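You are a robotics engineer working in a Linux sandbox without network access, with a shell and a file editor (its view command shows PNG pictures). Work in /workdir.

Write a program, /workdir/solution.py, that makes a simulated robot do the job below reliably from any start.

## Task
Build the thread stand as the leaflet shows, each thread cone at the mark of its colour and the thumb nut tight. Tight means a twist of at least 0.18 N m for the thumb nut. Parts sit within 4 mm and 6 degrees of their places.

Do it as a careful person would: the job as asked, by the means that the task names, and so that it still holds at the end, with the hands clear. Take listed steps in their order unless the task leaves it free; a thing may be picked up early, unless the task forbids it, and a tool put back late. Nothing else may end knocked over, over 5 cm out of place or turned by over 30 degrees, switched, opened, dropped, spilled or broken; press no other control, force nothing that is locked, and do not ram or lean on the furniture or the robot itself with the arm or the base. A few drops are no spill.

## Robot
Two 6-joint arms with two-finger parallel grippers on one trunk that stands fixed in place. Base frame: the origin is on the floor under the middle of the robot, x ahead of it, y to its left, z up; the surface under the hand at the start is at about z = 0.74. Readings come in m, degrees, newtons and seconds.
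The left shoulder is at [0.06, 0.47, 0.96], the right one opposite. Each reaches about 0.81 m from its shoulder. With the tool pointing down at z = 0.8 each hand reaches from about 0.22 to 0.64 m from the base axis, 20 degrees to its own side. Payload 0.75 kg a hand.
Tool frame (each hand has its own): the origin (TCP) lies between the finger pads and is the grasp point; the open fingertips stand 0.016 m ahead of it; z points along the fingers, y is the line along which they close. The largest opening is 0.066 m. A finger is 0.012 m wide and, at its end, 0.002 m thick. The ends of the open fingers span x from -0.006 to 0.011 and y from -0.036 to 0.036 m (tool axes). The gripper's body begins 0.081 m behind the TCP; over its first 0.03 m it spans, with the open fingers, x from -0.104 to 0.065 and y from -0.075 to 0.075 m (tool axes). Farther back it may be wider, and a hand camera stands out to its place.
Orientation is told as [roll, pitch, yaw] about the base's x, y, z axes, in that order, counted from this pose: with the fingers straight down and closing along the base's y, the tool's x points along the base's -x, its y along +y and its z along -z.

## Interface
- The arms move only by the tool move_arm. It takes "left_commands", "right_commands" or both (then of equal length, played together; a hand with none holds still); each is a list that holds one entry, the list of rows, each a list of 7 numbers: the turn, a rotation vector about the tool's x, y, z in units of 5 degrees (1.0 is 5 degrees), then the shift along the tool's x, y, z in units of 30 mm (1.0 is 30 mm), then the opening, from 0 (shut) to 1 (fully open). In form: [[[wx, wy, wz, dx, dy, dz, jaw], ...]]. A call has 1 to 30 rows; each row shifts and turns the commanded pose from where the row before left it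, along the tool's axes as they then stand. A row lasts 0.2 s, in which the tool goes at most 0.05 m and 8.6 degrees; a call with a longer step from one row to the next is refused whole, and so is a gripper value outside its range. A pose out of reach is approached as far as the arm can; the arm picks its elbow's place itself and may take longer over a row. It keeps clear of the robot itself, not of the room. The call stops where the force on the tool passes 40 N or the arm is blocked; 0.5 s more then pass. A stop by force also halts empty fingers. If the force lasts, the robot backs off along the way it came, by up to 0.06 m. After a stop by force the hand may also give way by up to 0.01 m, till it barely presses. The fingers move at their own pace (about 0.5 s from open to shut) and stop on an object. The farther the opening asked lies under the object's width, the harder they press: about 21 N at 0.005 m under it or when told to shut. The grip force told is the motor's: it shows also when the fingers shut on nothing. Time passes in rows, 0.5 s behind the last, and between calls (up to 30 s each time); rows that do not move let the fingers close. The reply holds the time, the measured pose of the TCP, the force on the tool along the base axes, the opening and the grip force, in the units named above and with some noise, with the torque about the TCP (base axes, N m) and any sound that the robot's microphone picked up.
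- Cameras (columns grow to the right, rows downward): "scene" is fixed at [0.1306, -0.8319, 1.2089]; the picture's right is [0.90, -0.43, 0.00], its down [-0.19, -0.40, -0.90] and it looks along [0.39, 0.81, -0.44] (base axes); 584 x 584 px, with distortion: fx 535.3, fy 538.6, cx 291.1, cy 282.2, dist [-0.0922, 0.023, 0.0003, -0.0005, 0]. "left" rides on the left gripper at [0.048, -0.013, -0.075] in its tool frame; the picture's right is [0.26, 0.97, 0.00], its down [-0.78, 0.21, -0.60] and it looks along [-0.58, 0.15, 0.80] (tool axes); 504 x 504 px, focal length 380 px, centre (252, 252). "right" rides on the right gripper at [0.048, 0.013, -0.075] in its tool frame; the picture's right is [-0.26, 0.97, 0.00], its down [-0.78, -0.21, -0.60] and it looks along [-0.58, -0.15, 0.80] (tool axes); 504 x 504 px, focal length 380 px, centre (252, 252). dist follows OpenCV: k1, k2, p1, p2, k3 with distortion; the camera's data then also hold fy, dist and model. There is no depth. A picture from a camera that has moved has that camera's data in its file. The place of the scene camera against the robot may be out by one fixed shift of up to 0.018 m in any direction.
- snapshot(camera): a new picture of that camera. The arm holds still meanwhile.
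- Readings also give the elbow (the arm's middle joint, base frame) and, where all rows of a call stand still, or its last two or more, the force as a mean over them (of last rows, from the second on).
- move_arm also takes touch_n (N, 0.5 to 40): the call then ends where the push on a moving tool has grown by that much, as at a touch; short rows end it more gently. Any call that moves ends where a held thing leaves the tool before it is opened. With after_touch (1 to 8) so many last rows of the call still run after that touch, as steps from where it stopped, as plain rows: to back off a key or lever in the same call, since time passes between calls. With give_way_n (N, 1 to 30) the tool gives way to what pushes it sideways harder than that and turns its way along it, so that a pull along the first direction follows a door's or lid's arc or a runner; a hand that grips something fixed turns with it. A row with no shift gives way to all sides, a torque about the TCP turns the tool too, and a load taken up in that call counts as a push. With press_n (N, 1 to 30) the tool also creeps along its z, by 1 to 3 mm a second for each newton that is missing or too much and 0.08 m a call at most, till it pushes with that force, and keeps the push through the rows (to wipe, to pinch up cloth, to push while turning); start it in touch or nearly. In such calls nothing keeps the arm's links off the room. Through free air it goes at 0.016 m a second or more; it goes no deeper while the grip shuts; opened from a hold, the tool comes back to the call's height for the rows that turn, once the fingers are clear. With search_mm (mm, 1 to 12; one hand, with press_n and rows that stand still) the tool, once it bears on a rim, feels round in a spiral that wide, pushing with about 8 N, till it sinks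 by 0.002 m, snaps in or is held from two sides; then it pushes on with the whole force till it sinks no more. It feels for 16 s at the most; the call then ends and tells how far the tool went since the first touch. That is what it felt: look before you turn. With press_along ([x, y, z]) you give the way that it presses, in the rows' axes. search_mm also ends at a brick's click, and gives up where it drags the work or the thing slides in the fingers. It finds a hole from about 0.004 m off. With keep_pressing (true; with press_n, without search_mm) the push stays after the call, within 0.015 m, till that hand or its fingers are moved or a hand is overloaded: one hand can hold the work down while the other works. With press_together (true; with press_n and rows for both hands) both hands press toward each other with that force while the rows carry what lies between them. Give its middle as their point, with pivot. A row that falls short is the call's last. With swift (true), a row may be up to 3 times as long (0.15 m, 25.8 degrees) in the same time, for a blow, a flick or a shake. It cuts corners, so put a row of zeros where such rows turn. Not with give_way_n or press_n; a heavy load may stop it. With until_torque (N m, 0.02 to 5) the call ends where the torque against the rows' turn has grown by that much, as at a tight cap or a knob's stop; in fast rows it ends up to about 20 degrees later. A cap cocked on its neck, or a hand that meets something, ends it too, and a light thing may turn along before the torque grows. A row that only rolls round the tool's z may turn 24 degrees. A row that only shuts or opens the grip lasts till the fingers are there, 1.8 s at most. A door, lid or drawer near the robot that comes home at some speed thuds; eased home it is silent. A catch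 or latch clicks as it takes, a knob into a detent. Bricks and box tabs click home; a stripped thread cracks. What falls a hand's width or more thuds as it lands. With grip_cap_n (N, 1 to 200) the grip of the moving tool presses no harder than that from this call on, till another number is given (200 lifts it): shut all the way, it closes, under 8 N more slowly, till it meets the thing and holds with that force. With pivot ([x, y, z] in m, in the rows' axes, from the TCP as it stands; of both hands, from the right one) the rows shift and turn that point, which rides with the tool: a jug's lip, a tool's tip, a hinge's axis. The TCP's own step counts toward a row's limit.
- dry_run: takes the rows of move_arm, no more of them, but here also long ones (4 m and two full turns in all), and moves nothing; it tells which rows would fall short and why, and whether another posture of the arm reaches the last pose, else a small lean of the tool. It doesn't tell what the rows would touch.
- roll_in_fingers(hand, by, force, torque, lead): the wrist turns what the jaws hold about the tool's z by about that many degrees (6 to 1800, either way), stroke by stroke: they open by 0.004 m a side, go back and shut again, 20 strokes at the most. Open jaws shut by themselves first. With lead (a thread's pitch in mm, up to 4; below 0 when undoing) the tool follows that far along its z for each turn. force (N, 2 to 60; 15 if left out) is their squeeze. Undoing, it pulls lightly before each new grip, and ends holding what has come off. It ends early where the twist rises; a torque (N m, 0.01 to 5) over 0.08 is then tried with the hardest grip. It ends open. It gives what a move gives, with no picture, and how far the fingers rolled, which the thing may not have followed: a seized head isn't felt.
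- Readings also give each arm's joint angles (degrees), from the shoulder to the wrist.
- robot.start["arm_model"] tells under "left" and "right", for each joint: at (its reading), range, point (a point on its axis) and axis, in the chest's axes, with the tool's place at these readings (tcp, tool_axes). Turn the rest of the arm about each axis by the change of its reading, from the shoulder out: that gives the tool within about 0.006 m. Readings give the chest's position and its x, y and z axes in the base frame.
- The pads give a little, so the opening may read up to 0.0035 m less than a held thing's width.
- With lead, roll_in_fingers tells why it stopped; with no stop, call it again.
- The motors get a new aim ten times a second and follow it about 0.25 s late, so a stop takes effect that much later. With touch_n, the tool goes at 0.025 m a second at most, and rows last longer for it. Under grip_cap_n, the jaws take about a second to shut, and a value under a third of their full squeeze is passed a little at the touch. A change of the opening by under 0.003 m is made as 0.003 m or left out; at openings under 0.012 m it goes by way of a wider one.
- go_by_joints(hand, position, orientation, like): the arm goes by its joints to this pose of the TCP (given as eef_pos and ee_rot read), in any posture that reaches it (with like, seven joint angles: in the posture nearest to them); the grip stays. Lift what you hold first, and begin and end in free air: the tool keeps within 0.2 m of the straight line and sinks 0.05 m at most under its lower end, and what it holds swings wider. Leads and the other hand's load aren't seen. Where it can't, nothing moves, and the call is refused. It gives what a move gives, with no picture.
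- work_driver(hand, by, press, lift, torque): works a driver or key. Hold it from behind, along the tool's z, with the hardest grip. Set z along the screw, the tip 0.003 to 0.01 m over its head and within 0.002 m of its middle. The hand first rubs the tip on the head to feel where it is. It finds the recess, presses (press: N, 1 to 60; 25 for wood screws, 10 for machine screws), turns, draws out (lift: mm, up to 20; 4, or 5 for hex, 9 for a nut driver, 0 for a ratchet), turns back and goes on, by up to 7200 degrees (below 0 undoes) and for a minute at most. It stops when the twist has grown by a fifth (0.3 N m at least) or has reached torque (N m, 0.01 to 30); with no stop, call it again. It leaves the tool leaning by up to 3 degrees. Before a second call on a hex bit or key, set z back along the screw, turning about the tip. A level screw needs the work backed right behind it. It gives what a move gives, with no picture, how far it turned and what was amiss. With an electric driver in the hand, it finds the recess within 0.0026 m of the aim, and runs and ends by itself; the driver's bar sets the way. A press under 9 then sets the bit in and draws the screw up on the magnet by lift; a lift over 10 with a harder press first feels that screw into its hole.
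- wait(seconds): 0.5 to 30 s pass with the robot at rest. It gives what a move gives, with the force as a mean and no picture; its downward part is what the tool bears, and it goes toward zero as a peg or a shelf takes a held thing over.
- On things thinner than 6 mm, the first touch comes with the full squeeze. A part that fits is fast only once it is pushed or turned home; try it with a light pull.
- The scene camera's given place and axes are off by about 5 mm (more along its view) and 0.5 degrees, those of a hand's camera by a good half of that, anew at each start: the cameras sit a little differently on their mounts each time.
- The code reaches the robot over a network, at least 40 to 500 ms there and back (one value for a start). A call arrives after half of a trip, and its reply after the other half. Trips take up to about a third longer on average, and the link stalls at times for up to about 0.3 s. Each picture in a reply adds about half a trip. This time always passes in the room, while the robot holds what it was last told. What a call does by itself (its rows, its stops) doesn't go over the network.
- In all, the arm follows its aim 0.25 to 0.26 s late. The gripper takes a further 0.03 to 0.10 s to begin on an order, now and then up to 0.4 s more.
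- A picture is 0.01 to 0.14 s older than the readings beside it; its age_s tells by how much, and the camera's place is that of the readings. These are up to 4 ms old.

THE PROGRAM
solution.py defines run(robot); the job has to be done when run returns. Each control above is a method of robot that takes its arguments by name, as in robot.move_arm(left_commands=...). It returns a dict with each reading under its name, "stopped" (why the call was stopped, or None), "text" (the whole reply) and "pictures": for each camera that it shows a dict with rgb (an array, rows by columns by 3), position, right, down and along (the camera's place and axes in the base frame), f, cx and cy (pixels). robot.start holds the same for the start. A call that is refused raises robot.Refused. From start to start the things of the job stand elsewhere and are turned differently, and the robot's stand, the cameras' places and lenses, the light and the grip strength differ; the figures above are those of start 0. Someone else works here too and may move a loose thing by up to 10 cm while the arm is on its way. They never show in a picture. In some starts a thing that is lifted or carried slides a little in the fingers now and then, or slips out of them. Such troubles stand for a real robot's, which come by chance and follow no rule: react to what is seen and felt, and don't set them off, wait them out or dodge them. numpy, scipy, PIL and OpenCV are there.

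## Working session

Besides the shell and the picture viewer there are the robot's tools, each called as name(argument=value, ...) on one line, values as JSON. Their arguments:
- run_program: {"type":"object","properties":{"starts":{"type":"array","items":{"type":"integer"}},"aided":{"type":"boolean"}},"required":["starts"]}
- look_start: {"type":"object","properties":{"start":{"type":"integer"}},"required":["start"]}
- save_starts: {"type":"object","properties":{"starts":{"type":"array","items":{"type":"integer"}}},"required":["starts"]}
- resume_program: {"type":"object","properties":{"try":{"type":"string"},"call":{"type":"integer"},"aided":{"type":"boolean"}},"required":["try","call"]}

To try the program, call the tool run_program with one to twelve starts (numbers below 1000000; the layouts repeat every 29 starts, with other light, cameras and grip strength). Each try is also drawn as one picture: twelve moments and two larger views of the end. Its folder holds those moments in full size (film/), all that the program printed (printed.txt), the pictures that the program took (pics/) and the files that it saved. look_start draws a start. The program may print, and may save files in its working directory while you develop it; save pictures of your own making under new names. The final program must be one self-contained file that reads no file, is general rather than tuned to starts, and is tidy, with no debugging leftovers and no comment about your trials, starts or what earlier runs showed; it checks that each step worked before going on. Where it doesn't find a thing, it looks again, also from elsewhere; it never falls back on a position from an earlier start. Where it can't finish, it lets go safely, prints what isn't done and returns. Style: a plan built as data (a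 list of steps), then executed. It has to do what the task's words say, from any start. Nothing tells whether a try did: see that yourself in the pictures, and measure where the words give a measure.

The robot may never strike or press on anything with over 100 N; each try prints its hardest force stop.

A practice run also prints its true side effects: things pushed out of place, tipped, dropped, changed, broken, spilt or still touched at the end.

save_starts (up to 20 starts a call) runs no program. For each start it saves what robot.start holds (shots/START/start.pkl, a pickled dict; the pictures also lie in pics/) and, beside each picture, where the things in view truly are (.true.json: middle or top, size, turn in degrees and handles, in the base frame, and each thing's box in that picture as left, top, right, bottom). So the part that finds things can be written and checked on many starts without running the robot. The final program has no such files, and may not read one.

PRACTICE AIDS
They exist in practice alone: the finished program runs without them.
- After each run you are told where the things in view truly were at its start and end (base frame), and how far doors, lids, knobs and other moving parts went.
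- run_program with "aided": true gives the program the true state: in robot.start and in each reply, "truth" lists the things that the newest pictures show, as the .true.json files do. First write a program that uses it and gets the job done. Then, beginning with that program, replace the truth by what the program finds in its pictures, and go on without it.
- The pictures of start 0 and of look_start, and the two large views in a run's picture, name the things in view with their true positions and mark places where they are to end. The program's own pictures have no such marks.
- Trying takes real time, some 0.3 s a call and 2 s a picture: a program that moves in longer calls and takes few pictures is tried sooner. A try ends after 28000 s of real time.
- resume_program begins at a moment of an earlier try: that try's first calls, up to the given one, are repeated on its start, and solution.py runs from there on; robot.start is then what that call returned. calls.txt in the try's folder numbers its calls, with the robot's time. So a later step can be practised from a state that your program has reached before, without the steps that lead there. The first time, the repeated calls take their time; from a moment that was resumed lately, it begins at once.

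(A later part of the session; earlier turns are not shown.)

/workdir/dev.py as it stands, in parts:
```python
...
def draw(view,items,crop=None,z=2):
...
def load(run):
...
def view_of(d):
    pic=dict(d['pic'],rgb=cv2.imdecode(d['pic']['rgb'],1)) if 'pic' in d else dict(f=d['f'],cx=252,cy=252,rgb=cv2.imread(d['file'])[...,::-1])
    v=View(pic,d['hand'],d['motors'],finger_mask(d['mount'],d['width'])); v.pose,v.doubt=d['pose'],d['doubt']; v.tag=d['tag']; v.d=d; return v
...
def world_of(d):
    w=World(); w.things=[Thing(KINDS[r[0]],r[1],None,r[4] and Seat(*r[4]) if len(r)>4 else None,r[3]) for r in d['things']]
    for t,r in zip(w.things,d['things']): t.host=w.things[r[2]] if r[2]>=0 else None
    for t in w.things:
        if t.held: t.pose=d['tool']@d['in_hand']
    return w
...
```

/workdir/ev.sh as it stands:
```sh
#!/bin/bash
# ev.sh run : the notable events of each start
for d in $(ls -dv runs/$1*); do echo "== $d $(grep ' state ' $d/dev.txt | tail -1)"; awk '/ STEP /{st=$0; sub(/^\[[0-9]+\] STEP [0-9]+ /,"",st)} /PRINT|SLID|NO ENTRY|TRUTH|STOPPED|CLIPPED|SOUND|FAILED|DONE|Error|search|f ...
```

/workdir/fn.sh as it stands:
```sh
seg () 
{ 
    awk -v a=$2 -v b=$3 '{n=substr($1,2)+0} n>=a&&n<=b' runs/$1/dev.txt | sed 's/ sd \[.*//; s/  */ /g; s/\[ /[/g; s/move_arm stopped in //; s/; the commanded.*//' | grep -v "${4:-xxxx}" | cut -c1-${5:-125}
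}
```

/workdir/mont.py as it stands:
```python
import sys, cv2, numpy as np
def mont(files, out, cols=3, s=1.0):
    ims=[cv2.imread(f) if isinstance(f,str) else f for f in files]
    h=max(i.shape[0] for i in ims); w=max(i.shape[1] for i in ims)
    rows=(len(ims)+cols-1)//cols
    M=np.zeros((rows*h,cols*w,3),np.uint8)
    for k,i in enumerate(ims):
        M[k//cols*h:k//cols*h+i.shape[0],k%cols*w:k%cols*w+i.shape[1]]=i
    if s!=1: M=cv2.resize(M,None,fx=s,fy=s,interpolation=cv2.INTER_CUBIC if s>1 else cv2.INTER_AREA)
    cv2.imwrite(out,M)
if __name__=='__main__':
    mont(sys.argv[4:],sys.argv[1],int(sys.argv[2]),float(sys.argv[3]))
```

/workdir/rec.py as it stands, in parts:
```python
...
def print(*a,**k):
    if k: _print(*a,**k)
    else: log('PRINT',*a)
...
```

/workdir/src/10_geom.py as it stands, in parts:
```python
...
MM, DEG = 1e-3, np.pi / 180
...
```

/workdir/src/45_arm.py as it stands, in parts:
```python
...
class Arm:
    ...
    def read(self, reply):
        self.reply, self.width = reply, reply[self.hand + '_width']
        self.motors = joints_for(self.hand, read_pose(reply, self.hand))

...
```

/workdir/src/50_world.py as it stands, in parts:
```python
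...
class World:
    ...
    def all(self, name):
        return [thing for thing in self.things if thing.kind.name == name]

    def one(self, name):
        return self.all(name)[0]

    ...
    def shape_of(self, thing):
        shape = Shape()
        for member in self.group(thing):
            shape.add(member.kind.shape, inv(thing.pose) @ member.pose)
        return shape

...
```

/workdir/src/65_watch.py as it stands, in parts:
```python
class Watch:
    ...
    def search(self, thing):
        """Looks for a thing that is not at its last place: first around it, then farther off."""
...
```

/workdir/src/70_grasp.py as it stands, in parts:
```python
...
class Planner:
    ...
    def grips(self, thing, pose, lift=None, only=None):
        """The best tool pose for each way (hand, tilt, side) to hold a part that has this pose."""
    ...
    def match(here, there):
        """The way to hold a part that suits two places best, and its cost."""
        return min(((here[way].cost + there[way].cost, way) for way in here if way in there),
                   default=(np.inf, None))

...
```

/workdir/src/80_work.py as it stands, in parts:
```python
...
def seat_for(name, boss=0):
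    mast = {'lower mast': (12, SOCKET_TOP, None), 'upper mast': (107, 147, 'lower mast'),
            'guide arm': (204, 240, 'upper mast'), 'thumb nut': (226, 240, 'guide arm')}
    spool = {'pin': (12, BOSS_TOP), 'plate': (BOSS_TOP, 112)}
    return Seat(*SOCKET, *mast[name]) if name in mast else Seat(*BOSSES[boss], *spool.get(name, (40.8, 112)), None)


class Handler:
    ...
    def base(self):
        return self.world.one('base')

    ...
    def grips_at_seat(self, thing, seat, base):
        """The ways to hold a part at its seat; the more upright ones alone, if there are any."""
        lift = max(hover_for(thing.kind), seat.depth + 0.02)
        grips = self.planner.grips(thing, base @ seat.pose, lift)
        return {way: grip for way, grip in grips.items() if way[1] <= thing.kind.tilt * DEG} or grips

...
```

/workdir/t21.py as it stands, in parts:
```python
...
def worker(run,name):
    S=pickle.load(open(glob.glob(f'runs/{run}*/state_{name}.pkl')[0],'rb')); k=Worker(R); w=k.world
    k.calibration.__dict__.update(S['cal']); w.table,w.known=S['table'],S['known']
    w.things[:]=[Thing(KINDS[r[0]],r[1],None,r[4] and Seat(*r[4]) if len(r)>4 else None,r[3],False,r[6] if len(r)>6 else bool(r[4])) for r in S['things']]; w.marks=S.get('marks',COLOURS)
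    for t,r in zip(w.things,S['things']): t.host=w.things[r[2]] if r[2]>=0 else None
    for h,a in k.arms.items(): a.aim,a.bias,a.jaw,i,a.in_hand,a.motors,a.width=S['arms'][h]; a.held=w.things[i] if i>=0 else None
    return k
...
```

run_program(starts=[12,14,15,16,18,19,21,22,23,24], aided=true)

```text
start 12: the program ran to its end; ended at 1136 s after 487 calls; force stops 0; side effects: none; picture: runs/029_start12/film.png
truly, at the start (base frame, m): thread stand base middle [0.495, 0.045, 0.768], turned -90.0 degrees; spool pin middle [0.526, -0.196, 0.796], turned -90.0 degrees; spool plate middle [0.446, -0.178, 0.744], turned 159.0 degrees; cone holder middle [0.392, 0.396, 0.759], turned -79.0 degrees; blue thread cone middle [0.488, 0.359, 0.795], turned 121.0 degrees; spool pin middle [0.526, -0.231, 0.796], turned -90.0 degrees; spool plate middle [0.314, -0.194, 0.744], turned -89.0 degrees; cone holder middle [0.305, 0.328, 0.759], turned 67.0 degrees; orange thread cone middle [0.684, 0.365, 0.795], turned 7.0 degrees; spool pin middle [0.525, -0.266, 0.796], turned -90.0 degrees; cone holder middle [0.651, 0.482, 0.759], turned 143.0 degrees; red thread cone middle [0.426, 0.275, 0.795], turned 9.0 degrees; spool pin middle [0.525, -0.301, 0.796], turned -90.0 degrees; cone holder middle [0.564, 0.309, 0.759], turned 25.0 degrees; green thread cone middle [0.567, 0.496, 0.795], turned -59.0 degrees; lower mast middle [0.525, -0.386, 0.813], turned -90.0 degrees
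truly, at the end (base frame, m): thread stand base middle [0.324, -0.048, 0.768], turned -85.0 degrees; spool plate middle [0.302, 0.06, 0.776], turned 178.0 degrees; cone holder middle [0.315, -0.085, 0.8], turned -134.0 degrees; spool pin middle [0.309, -0.013, 0.802], turned -99.0 degrees; spool plate middle [0.309, -0.013, 0.776], turned -8.0 degrees; cone holder middle [0.322, -0.16, 0.8], turned 48.0 degrees; orange thread cone middle [0.684, 0.365, 0.795], turned 7.0 degrees; spool pin middle [0.315, -0.085, 0.802], turned -126.0 degrees; spool plate middle [0.322, -0.16, 0.776], turned 65.0 degrees; cone holder middle [0.651, 0.482, 0.759], turned 143.0 degrees; red thread cone middle [0.426, 0.275, 0.795], turned 9.0 degrees; spool pin middle [0.323, -0.16, 0.802], turned 42.0 degrees; spool plate middle [0.315, -0.086, 0.776], turned 47.0 degrees; cone holder middle [0.31, -0.013, 0.8], turned -60.0 degrees; green thread cone middle [0.567, 0.496, 0.795], turned -59.0 degrees; lower mast middle [0.522, -0.386, 0.813], turned -86.0 degrees

start 14: the program ran to its end; ended at 3071 s after 1245 calls; force stops 0; side effects: none; picture: runs/029_start14/film.png
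truly, at the start (base frame, m): thread stand base middle [0.495, 0.045, 0.768], turned -90.0 degrees; spool pin middle [0.502, -0.202, 0.796], turned -105.0 degrees; spool plate middle [0.335, -0.238, 0.744], turned -74.0 degrees; cone holder middle [0.55, 0.395, 0.759], turned 87.0 degrees; blue thread cone middle [0.353, 0.297, 0.795], turned -125.0 degrees; spool pin middle [0.493, -0.235, 0.796], turned -105.0 degrees; spool plate middle [0.341, -0.148, 0.744], turned -61.0 degrees; cone holder middle [0.536, 0.24, 0.759], turned -102.0 degrees; orange thread cone middle [0.611, 0.312, 0.795], turned 158.0 degrees; spool pin middle [0.484, -0.269, 0.796], turned -105.0 degrees; spool plate middle [0.692, -0.249, 0.744], turned 91.0 degrees; cone holder middle [0.74, 0.374, 0.759], turned -36.0 degrees; red thread cone middle [0.46, 0.27, 0.795], turned 30.0 degrees; spool pin middle [0.475, -0.303, 0.796], turned -105.0 degrees; spool plate middle [0.669, -0.445, 0.744], turned 167.0 degrees; cone holder middle [0.323, 0.406, 0.759], turned 13.0 degrees
truly, at the end (base frame, m): thread stand base middle [0.322, -0.046, 0.768], turned -83.0 degrees; spool plate middle [0.298, 0.064, 0.776], turned -62.0 degrees; blue thread cone middle [0.298, 0.061, 0.836], turned -150.0 degrees; spool plate middle [0.305, -0.01, 0.776], turned -10.0 degrees; orange thread cone middle [0.305, -0.011, 0.836], turned 103.0 degrees; red thread cone middle [0.315, -0.085, 0.836], turned -7.0 degrees; green thread cone middle [0.322, -0.159, 0.836], turned 132.0 degrees; lower mast middle [0.368, -0.04, 0.819], turned 7.0 degrees; upper mast middle [0.402, -0.122, 0.758], turned -154.0 degrees; thread guide middle [0.506, -0.484, 0.751], turned 1.0 degrees; thumb nut middle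 [0.609, -0.231, 0.747], turned -74.0 degrees; pin block middle [0.475, -0.296, 0.754], turned -105.0 degrees

start 15: the program ran to its end; ended at 986 s after 464 calls; force stops 0; side effects: none; picture: runs/029_start15/film.png
truly, at the start (base frame, m): thread stand base middle [0.488, 0.03, 0.768], turned -93.0 degrees; spool plate middle [0.357, -0.237, 0.744], turned 168.0 degrees; cone holder middle [0.402, 0.451, 0.759], turned 20.0 degrees; blue thread cone middle [0.373, 0.381, 0.795], turned -100.0 degrees; spool pin middle [0.555, -0.206, 0.796], turned -88.0 degrees; spool plate middle [0.396, -0.376, 0.744], turned -165.0 degrees; cone holder middle [0.331, 0.314, 0.759], turned -18.0 degrees; orange thread cone middle [0.639, 0.256, 0.795], turned -79.0 degrees; spool pin middle [0.556, -0.241, 0.796], turned -88.0 degrees; spool plate middle [0.471, -0.19, 0.744], turned -130.0 degrees; cone holder middle [0.506, 0.275, 0.759], turned -79.0 degrees; red thread cone middle [0.387, 0.24, 0.795], turned -56.0 degrees; spool pin middle [0.556, -0.276, 0.796], turned -88.0 degrees; spool plate middle [0.315, -0.388, 0.744], turned -4.0 degrees; cone holder middle [0.587, 0.392, 0.759], turned -26.0 degrees; green thread cone middle [0.47, 0.491, 0.795], turned -67.0 degrees
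truly, at the end (base frame, m): thread stand base middle [0.327, -0.053, 0.768], turned -85.0 degrees; spool pin middle [0.318, -0.091, 0.802], turned -75.0 degrees; spool plate middle [0.318, -0.091, 0.776], turned 153.0 degrees; blue thread cone middle [0.373, 0.381, 0.795], turned -100.0 degrees; spool pin middle [0.304, 0.056, 0.802], turned -120.0 degrees; spool plate middle [0.305, 0.057, 0.776], turned -128.0 degrees; cone holder middle [0.325, -0.165, 0.8], turned -101.0 degrees; orange thread cone middle [0.639, 0.256, 0.795], turned -79.0 degrees; spool pin middle [0.311, -0.017, 0.802], turned -120.0 degrees; spool plate middle [0.311, -0.018, 0.776], turned -54.0 degrees; cone holder middle [0.311, -0.018, 0.8], turned -118.0 degrees; red thread cone middle [0.324, 0.533, 0.795], turned -12.0 degrees; spool pin middle [0.325, -0.165, 0.802], turned 52.0 degrees; spool plate middle [0.325, -0.165, 0.776], turned 33.0 degrees; cone holder middle [0.319, -0.092, 0.8], turned -65.0 degrees; green thread cone middle [0.47, 0.491, 0.795], turned -67.0 degrees

start 16: the program ran to its end; ended at 1782 s after 348 calls; force stops 0; side effects: none; picture: runs/029_start16/film.png
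truly, at the start (base frame, m): thread stand base middle [0.457, 0.036, 0.768], turned -91.0 degrees; spool pin middle [0.422, -0.184, 0.796], turned -58.0 degrees; spool plate middle [0.33, -0.218, 0.744], turned -72.0 degrees; cone holder middle [0.336, 0.233, 0.759], turned -113.0 degrees; blue thread cone middle [0.396, 0.322, 0.795], turned 8.0 degrees; spool pin middle [0.441, -0.214, 0.796], turned -58.0 degrees; spool plate middle [0.287, -0.378, 0.744], turned -18.0 degrees; cone holder middle [0.368, 0.435, 0.759], turned -26.0 degrees; orange thread cone middle [0.525, 0.347, 0.795], turned -81.0 degrees; spool pin middle [0.459, -0.244, 0.796], turned -58.0 degrees; spool plate middle [0.627, -0.373, 0.744], turned -97.0 degrees; cone holder middle [0.465, 0.41, 0.759], turned 23.0 degrees; red thread cone middle [0.491, 0.254, 0.795], turned -115.0 degrees; spool pin middle [0.478, -0.273, 0.796], turned -58.0 degrees; spool plate middle [0.72, -0.26, 0.744], turned -138.0 degrees; cone holder middle [0.301, 0.353, 0.759], turned 77.0 degrees
truly, at the end (base frame, m): thread stand base middle [0.457, 0.036, 0.768], turned -91.0 degrees; spool pin middle [0.422, -0.184, 0.796], turned -58.0 degrees; spool plate middle [0.33, -0.218, 0.744], turned -72.0 degrees; cone holder middle [0.336, 0.233, 0.759], turned -113.0 degrees; blue thread cone middle [0.396, 0.322, 0.795], turned 8.0 degrees; spool pin middle [0.441, -0.214, 0.796], turned -58.0 degrees; cone holder middle [0.368, 0.435, 0.759], turned -26.0 degrees; orange thread cone middle [0.525, 0.347, 0.795], turned -81.0 degrees; spool pin middle [0.459, -0.244, 0.796], turned -58.0 degrees; spool plate middle [0.627, -0.373, 0.744], turned -97.0 degrees; cone holder middle [0.465, 0.41, 0.759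], turned 23.0 degrees; red thread cone middle [0.491, 0.254, 0.795], turned -115.0 degrees; spool pin middle [0.478, -0.273, 0.796], turned -58.0 degrees; spool plate middle [0.72, -0.26, 0.744], turned -138.0 degrees; cone holder middle [0.301, 0.353, 0.759], turned 77.0 degrees; green thread cone middle [0.727, 0.334, 0.795], turned 140.0 degrees

start 18: the program ran to its end; ended at 1679 s after 855 calls; force stops 0; side effects: none; picture: runs/029_start18/film.png
truly, at the start (base frame, m): thread stand base middle [0.446, 0.038, 0.768], turned -89.0 degrees; spool pin middle [0.48, -0.157, 0.796], turned -84.0 degrees; spool plate middle [0.225, -0.137, 0.744], turned -144.0 degrees; cone holder middle [0.436, 0.252, 0.759], turned -180.0 degrees; blue thread cone middle [0.395, 0.35, 0.795], turned -89.0 degrees; spool pin middle [0.483, -0.191, 0.796], turned -84.0 degrees; spool plate middle [0.295, -0.468, 0.744], turned 7.0 degrees; cone holder middle [0.294, 0.422, 0.759], turned -160.0 degrees; orange thread cone middle [0.538, 0.312, 0.795], turned 171.0 degrees; spool pin middle [0.487, -0.226, 0.796], turned -84.0 degrees; spool plate middle [0.58, -0.34, 0.744], turned -14.0 degrees; cone holder middle [0.422, 0.425, 0.759], turned 67.0 degrees; red thread cone middle [0.335, 0.242, 0.795], turned -112.0 degrees; spool pin middle [0.491, -0.261, 0.796], turned -84.0 degrees; spool plate middle [0.311, -0.307, 0.744], turned 27.0 degrees; cone holder middle [0.688, 0.476, 0.759], turned -47.0 degrees
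truly, at the end (base frame, m): thread stand base middle [0.29, -0.03, 0.768], turned -85.0 degrees; spool pin middle [0.268, 0.079, 0.802], turned -118.0 degrees; spool plate middle [0.268, 0.079, 0.776], turned -159.0 degrees; blue thread cone middle [0.267, 0.079, 0.836], turned -142.0 degrees; spool plate middle [0.288, -0.141, 0.776], turned 59.0 degrees; orange thread cone middle [0.275, 0.006, 0.836], turned 119.0 degrees; spool plate middle [0.28, -0.068, 0.776], turned -13.0 degrees; red thread cone middle [0.282, -0.071, 0.836], turned -138.0 degrees; spool plate middle [0.275, 0.006, 0.776], turned 3.0 degrees; green thread cone middle [0.289, -0.142, 0.836], turned -93.0 degrees; lower mast middle [0.335, -0.026, 0.82], turned 5.0 degrees; upper mast middle [0.334, -0.026, 0.914], turned 5.0 degrees; thread guide middle [0.307, -0.028, 0.956], turned -85.0 degrees; thumb nut middle [0.333, -0.026, 0.974], turned 82.0 degrees; pin block middle [0.481, -0.259, 0.754], turned -83.0 degrees

start 19: the program ran to its end; ended at 1805 s after 897 calls; force stops 0; side effects: none; picture: runs/029_start19/film.png
truly, at the start (base frame, m): thread stand base middle [0.498, 0.082, 0.768], turned -88.0 degrees; spool pin middle [0.552, -0.115, 0.796], turned -88.0 degrees; spool plate middle [0.311, -0.331, 0.744], turned 114.0 degrees; cone holder middle [0.374, 0.353, 0.759], turned 32.0 degrees; blue thread cone middle [0.512, 0.39, 0.795], turned -80.0 degrees; spool pin middle [0.553, -0.15, 0.796], turned -88.0 degrees; spool plate middle [0.693, -0.409, 0.744], turned -120.0 degrees; cone holder middle [0.557, 0.3, 0.759], turned -109.0 degrees; orange thread cone middle [0.625, 0.382, 0.795], turned 76.0 degrees; spool pin middle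 [0.555, -0.185, 0.796], turned -88.0 degrees; spool plate middle [0.399, -0.163, 0.744], turned 157.0 degrees; red thread cone middle [0.452, 0.298, 0.795], turned -105.0 degrees; spool pin middle [0.556, -0.22, 0.796], turned -88.0 degrees; spool plate middle [0.415, -0.37, 0.744], turned -57.0 degrees; cone holder middle [0.332, 0.451, 0.759], turned -24.0 degrees; green thread cone middle [0.629, 0.463, 0.795], turned 159.0 degrees
truly, at the end (base frame, m): thread stand base middle [0.325, -0.045, 0.768], turned -85.0 degrees; spool plate middle [0.31, -0.008, 0.776], turned -152.0 degrees; blue thread cone middle [0.302, 0.066, 0.836], turned -123.0 degrees; spool plate middle [0.322, -0.156, 0.776], turned -71.0 degrees; orange thread cone middle [0.308, -0.008, 0.836], turned 37.0 degrees; spool plate middle [0.316, -0.083, 0.776], turned 170.0 degrees; red thread cone middle [0.317, -0.085, 0.836], turned -144.0 degrees; spool plate middle [0.304, 0.065, 0.776], turned -24.0 degrees; green thread cone middle [0.322, -0.155, 0.836], turned 122.0 degrees; lower mast middle [0.37, -0.041, 0.82], turned 5.0 degrees; upper mast middle [0.369, -0.042, 0.914], turned 5.0 degrees; thread guide middle [0.342, -0.044, 0.956], turned -85.0 degrees; thumb nut middle [0.368, -0.042, 0.974], turned 116.0 degrees

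start 21: the program ran to its end; ended at 1122 s after 507 calls; force stops 0; side effects: none; picture: runs/029_start21/film.png
truly, at the start (base frame, m): thread stand base middle [0.448, 0.092, 0.768], turned -88.0 degrees; spool pin middle [0.505, -0.111, 0.796], turned -93.0 degrees; spool plate middle [0.288, -0.182, 0.744], turned 52.0 degrees; cone holder middle [0.268, 0.226, 0.759], turned -52.0 degrees; blue thread cone middle [0.448, 0.319, 0.795], turned -105.0 degrees; spool pin middle [0.503, -0.146, 0.796], turned -93.0 degrees; spool plate middle [0.317, -0.414, 0.744], turned -91.0 degrees; cone holder middle [0.673, 0.338, 0.759], turned -148.0 degrees; orange thread cone middle [0.601, 0.336, 0.795], turned -171.0 degrees; spool pin middle [0.502, -0.181, 0.796], turned -93.0 degrees; spool plate middle [0.397, -0.256, 0.744], turned 149.0 degrees; cone holder middle [0.375, 0.471, 0.759], turned 115.0 degrees; red thread cone middle [0.353, 0.308, 0.795], turned 21.0 degrees; spool pin middle [0.5, -0.216, 0.796], turned -93.0 degrees; spool plate middle [0.267, -0.287, 0.744], turned 170.0 degrees; cone holder middle [0.266, 0.341, 0.759], turned 55.0 degrees
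truly, at the end (base frame, m): thread stand base middle [0.288, -0.021, 0.768], turned -86.0 degrees; spool pin middle [0.268, 0.088, 0.802], turned -121.0 degrees; spool plate middle [0.268, 0.088, 0.776], turned 67.0 degrees; cone holder middle [0.278, -0.059, 0.8], turned 58.0 degrees; blue thread cone middle [0.448, 0.319, 0.795], turned -105.0 degrees; spool pin middle [0.279, -0.059, 0.802], turned -70.0 degrees; spool plate middle [0.278, -0.059, 0.776], turned -56.0 degrees; cone holder middle [0.673, 0.338, 0.759], turned -148.0 degrees; orange thread cone middle [0.601, 0.336, 0.795], turned -171.0 degrees; spool pin middle [0.274, 0.015, 0.802], turned -121.0 degrees; spool plate middle [0.274, 0.015, 0.776], turned -103.0 degrees; cone holder middle [0.274, 0.015, 0.8], turned 59.0 degrees; red thread cone middle [0.299, 0.533, 0.795], turned 69.0 degrees; spool pin middle [0.284, -0.133, 0.802], turned 64.0 degrees; spool plate middle [0.283, -0.133, 0.776], turned 9.0 degrees; cone holder middle [0.284, -0.133, 0.8], turned 179.0 degrees

start 22: the program ran to its end; ended at 1906 s after 850 calls; force stops 0; side effects: none; picture: runs/029_start22/film.png
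truly, at the start (base frame, m): thread stand base middle [0.427, 0.058, 0.768], turned -94.0 degrees; spool pin middle [0.503, -0.167, 0.796], turned -94.0 degrees; spool plate middle [0.269, -0.175, 0.744], turned -100.0 degrees; cone holder middle [0.424, 0.453, 0.759], turned 126.0 degrees; blue thread cone middle [0.442, 0.351, 0.795], turned 101.0 degrees; spool pin middle [0.5, -0.202, 0.796], turned -94.0 degrees; spool plate middle [0.28, -0.399, 0.744], turned -12.0 degrees; cone holder middle [0.589, 0.509, 0.759], turned 128.0 degrees; orange thread cone middle [0.675, 0.32, 0.795], turned 56.0 degrees; spool pin middle [0.498, -0.236, 0.796], turned -94.0 degrees; spool plate middle [0.389, -0.151, 0.744], turned 156.0 degrees; cone holder middle [0.423, 0.275, 0.759], turned -29.0 degrees; red thread cone middle [0.491, 0.263, 0.795], turned -100.0 degrees; spool pin middle [0.495, -0.271, 0.796], turned -94.0 degrees; spool plate middle [0.361, -0.288, 0.744], turned 137.0 degrees; cone holder middle [0.611, 0.398, 0.759], turned 24.0 degrees
truly, at the end (base frame, m): thread stand base middle [0.287, -0.025, 0.768], turned -85.0 degrees; spool pin middle [0.265, 0.085, 0.802], turned -121.0 degrees; spool plate middle [0.278, -0.062, 0.776], turned 158.0 degrees; blue thread cone middle [0.265, 0.086, 0.836], turned 59.0 degrees; spool plate middle [0.285, -0.136, 0.776], turned 35.0 degrees; orange thread cone middle [0.273, 0.012, 0.836], turned 15.0 degrees; spool plate middle [0.271, 0.011, 0.776], turned 115.0 degrees; red thread cone middle [0.278, -0.062, 0.836], turned -141.0 degrees; spool plate middle [0.265, 0.085, 0.776], turned 125.0 degrees; green thread cone middle [0.284, -0.137, 0.836], turned -126.0 degrees; lower mast middle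 [0.332, -0.021, 0.82], turned 5.0 degrees; upper mast middle [0.331, -0.02, 0.914], turned 5.0 degrees; thread guide middle [0.304, -0.022, 0.956], turned -86.0 degrees; thumb nut middle [0.33, -0.02, 0.974], turned -10.0 degrees; pin block middle [0.486, -0.268, 0.754], turned -94.0 degrees

start 23: the program ran to its end; ended at 1259 s after 516 calls; force stops 0; side effects: none; picture: runs/029_start23/film.png
truly, at the start (base frame, m): thread stand base middle [0.545, 0.045, 0.768], turned -90.0 degrees; spool pin middle [0.6, -0.159, 0.796], turned -97.0 degrees; spool plate middle [0.461, -0.43, 0.744], turned 175.0 degrees; cone holder middle [0.557, 0.445, 0.759], turned -110.0 degrees; blue thread cone middle [0.53, 0.34, 0.795], turned 50.0 degrees; spool pin middle [0.596, -0.194, 0.796], turned -97.0 degrees; spool plate middle [0.439, -0.239, 0.744], turned -89.0 degrees; cone holder middle [0.324, 0.362, 0.759], turned -163.0 degrees; orange thread cone middle [0.629, 0.313, 0.795], turned -106.0 degrees; spool pin middle [0.591, -0.229, 0.796], turned -97.0 degrees; spool plate middle [0.391, -0.133, 0.744], turned -146.0 degrees; cone holder middle [0.72, 0.316, 0.759], turned -115.0 degrees; red thread cone middle [0.54, 0.24, 0.795], turned -85.0 degrees; spool pin middle [0.587, -0.263, 0.796], turned -97.0 degrees; spool plate middle [0.475, -0.342, 0.744], turned -109.0 degrees; cone holder middle [0.432, 0.346, 0.759], turned -173.0 degrees
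truly, at the end (base frame, m): thread stand base middle [0.375, -0.097, 0.768], turned -86.0 degrees; spool pin middle [0.366, -0.135, 0.802], turned -60.0 degrees; spool plate middle [0.366, -0.135, 0.776], turned -138.0 degrees; cone holder middle [0.361, -0.061, 0.8], turned 164.0 degrees; blue thread cone middle [0.53, 0.34, 0.795], turned 50.0 degrees; spool pin middle [0.361, -0.061, 0.802], turned -103.0 degrees; spool plate middle [0.357, 0.013, 0.776], turned -71.0 degrees; cone holder middle [0.371, -0.208, 0.8], turned 140.0 degrees; orange thread cone middle [0.629, 0.313, 0.795], turned -106.0 degrees; spool pin middle [0.356, 0.013, 0.802], turned -44.0 degrees; spool plate middle [0.361, -0.061, 0.776], turned -68.0 degrees; cone holder middle [0.72, 0.316, 0.759], turned -115.0 degrees; red thread cone middle [0.458, 0.474, 0.795], turned -58.0 degrees; spool pin middle [0.371, -0.208, 0.802], turned 15.0 degrees; spool plate middle [0.371, -0.209, 0.776], turned -105.0 degrees; cone holder middle [0.366, -0.135, 0.8], turned 73.0 degrees

start 24: the program ran to its end; ended at 1918 s after 816 calls; force stops 0; side effects: none; picture: runs/029_start24/film.png
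truly, at the start (base frame, m): thread stand base middle [0.447, 0.049, 0.768], turned -91.0 degrees; spool pin middle [0.517, -0.202, 0.796], turned -92.0 degrees; spool plate middle [0.364, -0.201, 0.744], turned -124.0 degrees; cone holder middle [0.392, 0.383, 0.759], turned 78.0 degrees; blue thread cone middle [0.32, 0.218, 0.795], turned -125.0 degrees; spool pin middle [0.516, -0.237, 0.796], turned -92.0 degrees; spool plate middle [0.348, -0.471, 0.744], turned 82.0 degrees; cone holder middle [0.622, 0.358, 0.759], turned 75.0 degrees; orange thread cone middle [0.463, 0.365, 0.795], turned 75.0 degrees; spool pin middle [0.514, -0.272, 0.796], turned -92.0 degrees; spool plate middle [0.44, -0.342, 0.744], turned -92.0 degrees; cone holder middle [0.531, 0.317, 0.759], turned -100.0 degrees; red thread cone middle [0.408, 0.278, 0.795], turned -14.0 degrees; spool pin middle [0.513, -0.307, 0.796], turned -92.0 degrees; spool plate middle [0.655, -0.28, 0.744], turned -157.0 degrees; cone holder middle [0.335, 0.388, 0.759], turned -91.0 degrees
truly, at the end (base frame, m): thread stand base middle [0.291, -0.023, 0.768], turned -84.0 degrees; spool plate middle [0.267, 0.085, 0.776], turned -34.0 degrees; blue thread cone middle [0.267, 0.083, 0.836], turned -130.0 degrees; spool plate middle [0.274, 0.012, 0.776], turned 84.0 degrees; orange thread cone middle [0.274, 0.012, 0.836], turned 19.0 degrees; spool plate middle [0.292, -0.134, 0.776], turned 21.0 degrees; red thread cone middle [0.283, -0.061, 0.836], turned -53.0 degrees; spool plate middle [0.283, -0.061, 0.776], turned 1.0 degrees; green thread cone middle [0.292, -0.134, 0.836], turned 95.0 degrees; lower mast middle [0.336, -0.018, 0.82], turned 6.0 degrees; upper mast middle [0.335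, -0.018, 0.914], turned 6.0 degrees; thread guide middle [0.308, -0.021, 0.956], turned -85.0 degrees; thumb nut middle [0.334, -0.018, 0.974], turned 125.0 degrees; pin block middle [0.504, -0.302, 0.754], turned -91.0 degrees
```

```bash
cd /workdir; ./ev.sh 029 125 9
```

```text
== runs/029_start12 [487] state failed t=1136 real=1128 cpu=120 mb=410
[277] TRUTH plate [352. -340. 744.] off [3.3 -34.2 -0.8] tilt 0 yaw -105.0
[278] TRUTH plate [357. -390. 745.] off [8.3 -84.2 0.2] tilt 0 yaw -106.0
[278] PRINT plate 1: the plate is not at its place
[278] search plate [348.7 -305.8 740.2]
[281] found at [358.1 -404.8 739.8] [0. -0. 1.]
[487] PRINT holder 1: the holder cannot be reached
[487] PRINT holder 1: the holder cannot be reached
[487] PRINT holder 1: the holder cannot be reached
[487] FAILED holder 1
== runs/029_start14 [1245] state failed t=3070 real=4289 cpu=261 mb=425
[522] NO ENTRY holder [18.1 9.9 3.4 0.9 -2.6 0.2]
[530] NO ENTRY holder [5.2 3.4 76.9 0.7 -1.5 -0.5]
[545] TRUTH holder held [317. 75. 841.] off [10.8 3. -5.4] tilt 70 yaw 123.0
[552] NO ENTRY holder [16.2 10.7 4.4 1.1 -2.5 0.3]
[562] NO ENTRY holder [0.1 2.1 73. 1. -1.2 -1.1]
[571] NO ENTRY holder [0.3 2.6 73.1 1. -1.2 -1.3]
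[579] NO ENTRY holder [-1.1 -1.3 73.1 0.7 -1.2 -1.1]
[589] NO ENTRY holder [5.8 2.9 76.7 0.6 -1.7 -0.7]
[598] NO ENTRY holder [-0.6 -0.3 72.7 0.4 -1.7 -1.3]
== runs/029_start15 [464] state failed t=986 real=1055 cpu=118 mb=418
[464] PRINT holder 1: the holder cannot be reached
[464] PRINT holder 1: the holder cannot be reached
[464] PRINT holder 1: the holder cannot be reached
[464] FAILED holder 1
== runs/029_start16 [348] state failed t=1782 real=2347 cpu=1279 mb=437
[122] PRINT find the parts: not found: rack, pin, lower mast, upper mast
[235] PRINT find the parts: not found: rack, pin, lower mast, upper mast
[348] PRINT find the parts: not found: rack, pin, lower mast, upper mast
[348] FAILED find the parts
== runs/029_start18 [855] state s23 t=1679 real=1874 cpu=160 mb=417
[854] PRINT The thumb nut took a twist of about 0.35 N m.
[855] ALL DONE grip 30.0
== runs/029_start19 [897] state s23 t=1805 real=2049 cpu=160 mb=408
[595] held v105 True sup 0.82 n 125 [1.6 0.5 5.6] [0.1 0.3 0. ] SLID green cone
[896] PRINT The thumb nut took a twist of about 0.30 N m.
[897] ALL DONE grip 33.0
== runs/029_start21 [507] state failed t=1122 real=1111 cpu=126 mb=411
[255] held v56 True sup 0.85 n 42 [0.5 0. -5. ] [0.3 -2. 0. ] SLID pin
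[257] held v57 True sup 0.85 n 39 [0.2 -0. -1. ] [0.2 -4.1 0.1] SLID pin
[303] NO ENTRY pin [-1.6 -4.2 19.4 -2.5 1.4 0.2]
[507] PRINT holder 1: the holder cannot be reached
[507] PRINT holder 1: the holder cannot be reached
[507] PRINT holder 1: the holder cannot be reached
[507] FAILED holder 1
== runs/029_start22 [850] state s23 t=1906 real=2021 cpu=162 mb=411
[262] held v59 True sup 0.80 n 42 [-2.2 -0.2 -0. ] [0.4 -4.3 -0. ] SLID pin
[298] held v66 True sup 0.97 n 172 [-1.3 0.3 2.6] [0.5 4.5 -0.3] SLID plate
[849] PRINT The thumb nut took a twist of about 0.30 N m.
[850] ALL DONE grip 25.1
== runs/029_start23 [516] state failed t=1258 real=1184 cpu=119 mb=418
[516] PRINT holder 1: the holder cannot be reached
[516] PRINT holder 1: the holder cannot be reached
[516] PRINT holder 1: the holder cannot be reached
[516] FAILED holder 1
== runs/029_start24 [816] state s23 t=1918 real=1996 cpu=156 mb=412
[92] TRUTH plate [316. -241. 744.] off [-45.7 -35.6 -1. ] tilt 0 yaw -129.0
[93] TRUTH plate [307. -248. 744.] off [-54.7 -42.6 -1. ] tilt 0 yaw -129.0
[98] PRINT slide the base within reach: the fingers missed the plate
[98] search plate [361.7 -205.4 740.4]
[100] found at [304.2 -252.3 740.2] [0. 0. 1.]
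[259] held v58 True sup 0.76 n 38 [-0.8 -0.1 -1.1] [0.2 -4.1 -0. ] SLID pin
[514] STOPPED row 4 (left hand): the held thing left the tool
[514] SOUND heard: thud
[514] PRINT cone 4: the left arm was stopped: stopped in row 4 (left hand): the held thing left the tool
```

```bash
cd /workdir; . fn.sh; ./ev.sh 029_start24 125 30 | tail -n +8; ./ev.sh 029_start14 125 60 | grep -v "NO ENTRY holder"; cat > t31.py <<'E'
from t21 import *
np.set_printoptions(precision=1)
for s in (12,15,21,23):
    k=worker('029_start%d'%s,'failed'); w=k.world
    t=[t for t in w.all('holder') if not t.seat][0]
    there=k.grips_at_seat(t,seat_for('holder',0),k.base.pose); here=k.planner.grips(t,t.pose)
    f=lambda G:' '.join('%s%d:%.1f'%(w[0][0],round(w[1]/DEG),g.cost) for w,g in G.items())
    print(s,t.place/MM,'here',f(here),'there',f(there))
E
python t31.py
```

```text
[514] STOPPED row 4 (left hand): the held thing left the tool
[514] SOUND heard: thud
[514] PRINT cone 4: the left arm was stopped: stopped in row 4 (left hand): the held thing left the tool
[518] search green cone [445.7 -41.6 866.7]
[521] found at [446.4 -43.8 740.1] [-0. -0. 1.]
[815] PRINT The thumb nut took a twist of about 0.38 N m.
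[816] ALL DONE grip 30.0
== runs/029_start14 [1245] state failed t=3070 real=4289 cpu=261 mb=425
[545] TRUTH holder held [317. 75. 841.] off [10.8 3. -5.4] tilt 70 yaw 123.0
[623] PRINT holder 1: the holder does not go in
[719] PRINT holder 1: the holder does not go in
[785] held v145 True sup 0.61 n 42 [-4.7 0.1 0. ] [0. -8.2 -0. ] SLID holder
[981] NO ENTRY upper mast [-1. -1.9 56.2 -0. 0.3 -0.1]
[995] NO ENTRY upper mast [-1.4 -2.1 56.3 -0.1 0.3 0.2]
[1009] NO ENTRY upper mast [-0.7 -1.3 56.5 0.2 0.1 0. ]
[1023] NO ENTRY upper mast [-1.2 1.8 56.3 0.6 0.4 0.3]
[1037] NO ENTRY upper mast [-0.2 -2.8 56.8 0.1 0.3 0.3]
[1051] NO ENTRY upper mast [-1. -2.6 56.2 -0.2 0.3 0.2]
[1066] NO ENTRY upper mast [-0.8 -2.7 56.5 0.1 0.4 0.4]
[1080] NO ENTRY upper mast [1.3 -0.9 55.7 0.2 0.1 0.1]
[1094] NO ENTRY upper mast [-0.3 -3. 56.3 -0.3 0.3 0. ]
[1109] NO ENTRY upper mast [-2.2 -0.3 56.9 0. 0.3 0.4]
[1110] PRINT upper mast: the upper mast does not go in
[1121] search upper mast [359.5 -39.4 904.9]
[1181] PRINT upper mast: the upper mast is not to be found
[1188] search upper mast [359.5 -39.4 740. ]
[1245] PRINT upper mast: the upper mast is not to be found
[1245] FAILED upper mast
12 [651.7 481.5 740.1] here  there l0:0.5 l10:1.3 l20:2.0 l28:2.6 l35:4.0 l42:4.3 r10:1.4 r20:1.9 r28:3.9 r35:7.9
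15 [402.5 451.5 739.9] here  there l0:0.5 l10:1.3 l20:2.0 l28:2.6 l35:4.0 l42:4.3 r10:1.3 r20:1.9 r28:3.9 r35:7.4 r42:9.2
21 [678.3 335.2 740. ] here  there l0:0.6 l10:1.6 l20:2.9 l28:3.6 l35:4.0 l42:4.3 r10:2.2 r20:3.1 r28:4.9
23 [727.6 316.1 739.9] here  there l0:0.8 l10:1.3 l20:1.9 l28:2.3 l35:3.8 l42:4.5 r0:1.4 r10:1.4 r20:2.1 r28:3.1 r35:3.9 r42:4.5
```

```bash
cd /workdir; . fn.sh; seg 029_start14 503 546 "settle\|fit base" 105 | head -34;  seg 029_start14 955 985 "settle\|fit base" 105 | head -20
```

```text
[503] line short [1.1 0.9 -0.9 0.1 -0.1 0.3] F [-13.4 1.7 4.4]
[506] line short [1.4 -2. 12.9 -0.2 -1.1 -0.6] F [7. -2.3 -5.5]
[506] width 26.4 in hand [13. 0. 20.5]
[509] held v94 True sup 0.94 n 67 [0.4 -0.3 -0.2] [0. -0. 0.] 
[512] sink short [-2.4 0.2 -3.7 -0. 0.7 0.3]
[513] wiggle 69.9 -> 63.8
[514] sink short [-4.1 0.6 -10. 0.5 0.9 0.3]
[515] wiggle 63.0 -> 61.5
[516] wiggle 61.5 -> 51.4
[517] sink short [-10.7 -6.6 3. -0.8 1.7 -0.3]
[518] sink short [-11.8 -7.1 2. -0.6 1.7 -0.3]
[519] sink short [-12.3 -8.3 2.8 -0.8 1.4 -0.6]
[520] sink short [-13.2 -8.9 -5. -0.6 1.1 -0.4]
[521] wiggle 5.0 -> 2.9
[522] held v95 False sup 0.38 n 16 [-13.9 -0. -6.4] [-0. -1.7 0. ] 
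[522] NO ENTRY holder [18.1 9.9 3.4 0.9 -2.6 0.2]
[523] line short [-0.6 -0.3 4.9 -0.1 -0. 0.3] F [0.8 -1.5 -5.2]
[525] held v96 False sup 0.36 n 16 [-3. 0.1 5.3] [-0.1 8.4 0.1] 
[527] sink short [-0.9 1.5 -10.1 0.8 0.2 0.4]
[528] wiggle 76.3 -> 76.6
[529] wiggle 76.6 -> 76.6
[530] held v97 False sup 0.39 n 16 [1.7 -0. -6.1] [-0.1 3.9 0.1] 
[530] NO ENTRY holder [5.2 3.4 76.9 0.7 -1.5 -0.5]
[531] line short [-0.1 -0.2 3.8 -0.5 -0.4 0.3] F [1.4 -0.2 -4.2]
[533] held v98 False sup 0.28 n 19 [-0.1 0. 0.2] [0. 3.1 -0.1] 
[541] sink short [-2.1 1.9 -10.2 1. 0.8 0.2]
[542] wiggle 76.4 -> 76.7
[543] wiggle 76.7 -> 64.7
[544] sink short [-4.5 -3.1 -5.3 -0.2 1. 0.1]
[545] TRUTH holder held [317. 75. 841.] off [10.8 3. -5.4] tilt 70 yaw 123.0
[545] wiggle 58.3 -> 46.0
[546] sink short [-8.9 -8.2 5.3 -1.4 1.6 -0.4]
[955] held v170 True sup 0.75 n 96 [-0.1 0. -0.1] [0.5 0.2 0.1] 
[955] inserted at 1.9
[958] line short [0.1 0.1 2.7 0.5 -0.3 0. ] F [2.3 0.8 -4.9]
[960] alone lower mast v171 True sup 0.96 n 123 [-0.1 1. -1. -0.4 -0.1 -0.1]
[960] state s19 t=2381 real=2965 cpu=211 mb=425
[960] STEP 19 upper mast
[960] pick upper mast right tilt 0 side 0 [456.5 -347.3 745.5] q [17. 20.8 100.8 0. 58.6 32.6]
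[962] fit rack v172 True sup 0.72 n 226 [-0. 0.3 0.4 0.1 -0.1 0. ]
[964] line short [0.4 0.7 0.2 -0. -0.2 0. ] F [1.8 0.9 2.1]
[967] line short [0.5 -0.1 3.2 -0. -0.7 -0.3] F [0.5 0.8 -4.8]
[967] width 4.4 in hand [1.7 -0.6 117.5]
[970] held v173 False sup 0.30 n 34 [-0. 0.1 0.2] [-0.7 0.9 0.1] 
[978] sink short [-1.1 -2.3 -21.5 -1.7 1. 0.3]
[979] wiggle 56.5 -> 56.7
[980] wiggle 56.7 -> 56.7
[981] held v174 False sup 0.41 n 44 [0.7 0.1 0.3] [-0.6 -0.8 -0.1] 
[981] NO ENTRY upper mast [-1. -1.9 56.2 -0. 0.3 -0.1]
[982] line short [1. -0.1 -1.8 -0.2 0. 0.1] F [4.3 6.6 13.6]
[984] held v175 False sup 0.42 n 48 [0.5 0.1 0.3] [-0.8 -0.6 -0.1] 
```

```bash
cd /workdir; python -c "
from dev import *
ims=[]; D=load('029_start14')
for i in (93,94,95,96,172,173):
    d=D['views'][i]; v=view_of(d); w=world_of(d); h=[t for t in w.things if t.held]
    ims.append(draw(v,[(t.kind.shape,t.pose) for t in h] or [(w.shape_of(w.one('rack')),w.one('rack').pose)],z=1))
mont(ims,'v/a.png',3,1)"
```

```text
(no output)
```

View /workdir/v/a.png

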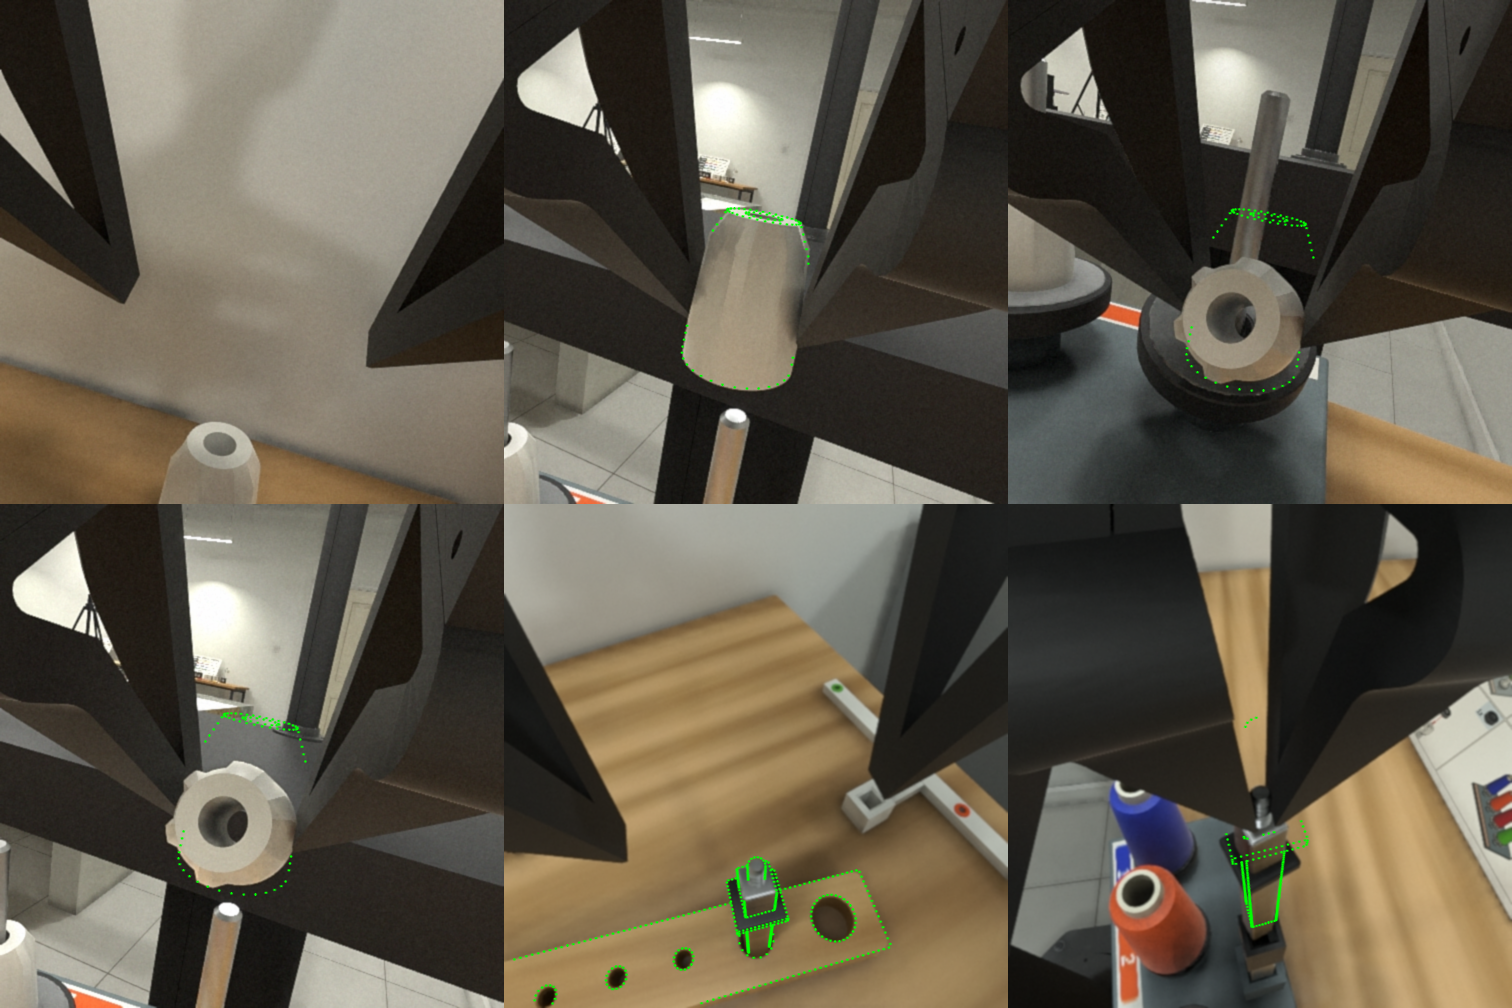

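```bash
cd /workdir; cat > t32.py <<'E'
import re,glob,sys,numpy as np,collections,json
np.set_printoptions(precision=1,suppress=True,linewidth=200)
A=collections.defaultdict(list)
for d in sorted(glob.glob('runs/%s_*'%sys.argv[1])):
    T=open(d+'/dev.txt').read()
    for blk in re.split(r'\] pick ',T)[1:]:
        m=re.match(r'(.*?) (left|right) tilt (-?\d+)',blk); kind=m[1].split()[-1] if 'cone' in m[1] else m[1]
        if 'inserted' not in blk: continue
        b=blk.split('inserted')[0]; s=re.search(r'sink short \[(.*?)\]\n(.*)',b)
        v=np.array(s[1].split(),float)
        A[kind,int(m[3])].append((np.hypot(*v[:2]),v[2],'wiggle' in s[2],b.count('wiggle'),b.count('NO ENTRY')))
for k in sorted(A):
    a=np.array(A[k]); print('%-20s'%str(k),len(a),'lat %.1f z %.1f first-wiggle %.2f wiggles %.1f noentry %d'%(*a[:,:4].mean(0),a[:,4].sum()))
E
python t32.py 029; python - <<'E'
import json,glob
Y=[]
for s in range(29):
    for f in glob.glob(f'/workdir/shots/{s}/pics/*.true.json')+glob.glob(f'/workdir/shots/{s}/*.true.json'):
        J=json.load(open(f)); J=J if isinstance(J,list) else J.get('things',J)
        y=[t.get('yaw',t.get('turn')) for t in J if t['name']=='spool pin']
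        if y: Y.append(round(y[0]+90)); break
print(Y)
E
```

```text
('cone', 0)          7 lat 1.0 z 0.9 first-wiggle 0.00 wiggles 0.0 noentry 0
('cone', 10)         7 lat 1.5 z 0.8 first-wiggle 0.00 wiggles 1.1 noentry 0
('cone', 20)         6 lat 2.3 z 1.9 first-wiggle 0.00 wiggles 0.7 noentry 0
('guide arm', 0)     2 lat 0.8 z 1.2 first-wiggle 0.00 wiggles 0.0 noentry 0
('guide arm', 20)    1 lat 3.5 z -0.5 first-wiggle 0.00 wiggles 0.0 noentry 0
('guide arm', 28)    1 lat 2.2 z 0.1 first-wiggle 0.00 wiggles 0.0 noentry 0
('holder', 0)        11 lat 1.3 z 1.2 first-wiggle 0.00 wiggles 0.0 noentry 0
('holder', 10)       6 lat 1.7 z 2.7 first-wiggle 0.00 wiggles 0.5 noentry 0
('holder', 20)       10 lat 1.9 z 1.9 first-wiggle 0.00 wiggles 0.4 noentry 0
('holder', 28)       3 lat 2.0 z 4.6 first-wiggle 0.00 wiggles 0.0 noentry 0
('holder', 42)       2 lat 3.0 z 0.9 first-wiggle 0.50 wiggles 29.0 noentry 26
('lower mast', 0)    5 lat 1.5 z -1.8 first-wiggle 0.20 wiggles 1.4 noentry 0
('pin', 0)           14 lat 0.8 z -0.1 first-wiggle 0.00 wiggles 0.0 noentry 0
('pin', 10)          20 lat 0.9 z -0.8 first-wiggle 0.15 wiggles 0.5 noentry 1
('pin', 20)          2 lat 0.9 z -0.8 first-wiggle 0.00 wiggles 0.0 noentry 0
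('plate', 0)         19 lat 1.1 z 1.4 first-wiggle 0.00 wiggles 0.1 noentry 0
('plate', 10)        12 lat 1.6 z 2.7 first-wiggle 0.08 wiggles 0.4 noentry 0
('plate', 20)        4 lat 2.5 z 2.2 first-wiggle 0.00 wiggles 0.0 noentry 0
('plate', 28)        1 lat 1.9 z 3.0 first-wiggle 0.00 wiggles 0.0 noentry 0
('thumb nut', 0)     1 lat 1.1 z 0.6 first-wiggle 0.00 wiggles 0.0 noentry 0
('thumb nut', 10)    3 lat 1.6 z 0.2 first-wiggle 0.00 wiggles 0.0 noentry 0
('upper mast', 0)    4 lat 1.4 z 2.0 first-wiggle 0.00 wiggles 0.5 noentry 0
[0, 2, -5, -1, 0, -2, 0, -3, 3, 0, 4, 2, 0, 0, -15, 2, 32, -5, 6, 2, 1, -3, -4, -7, -2, 3, -2, 0, 8]
```

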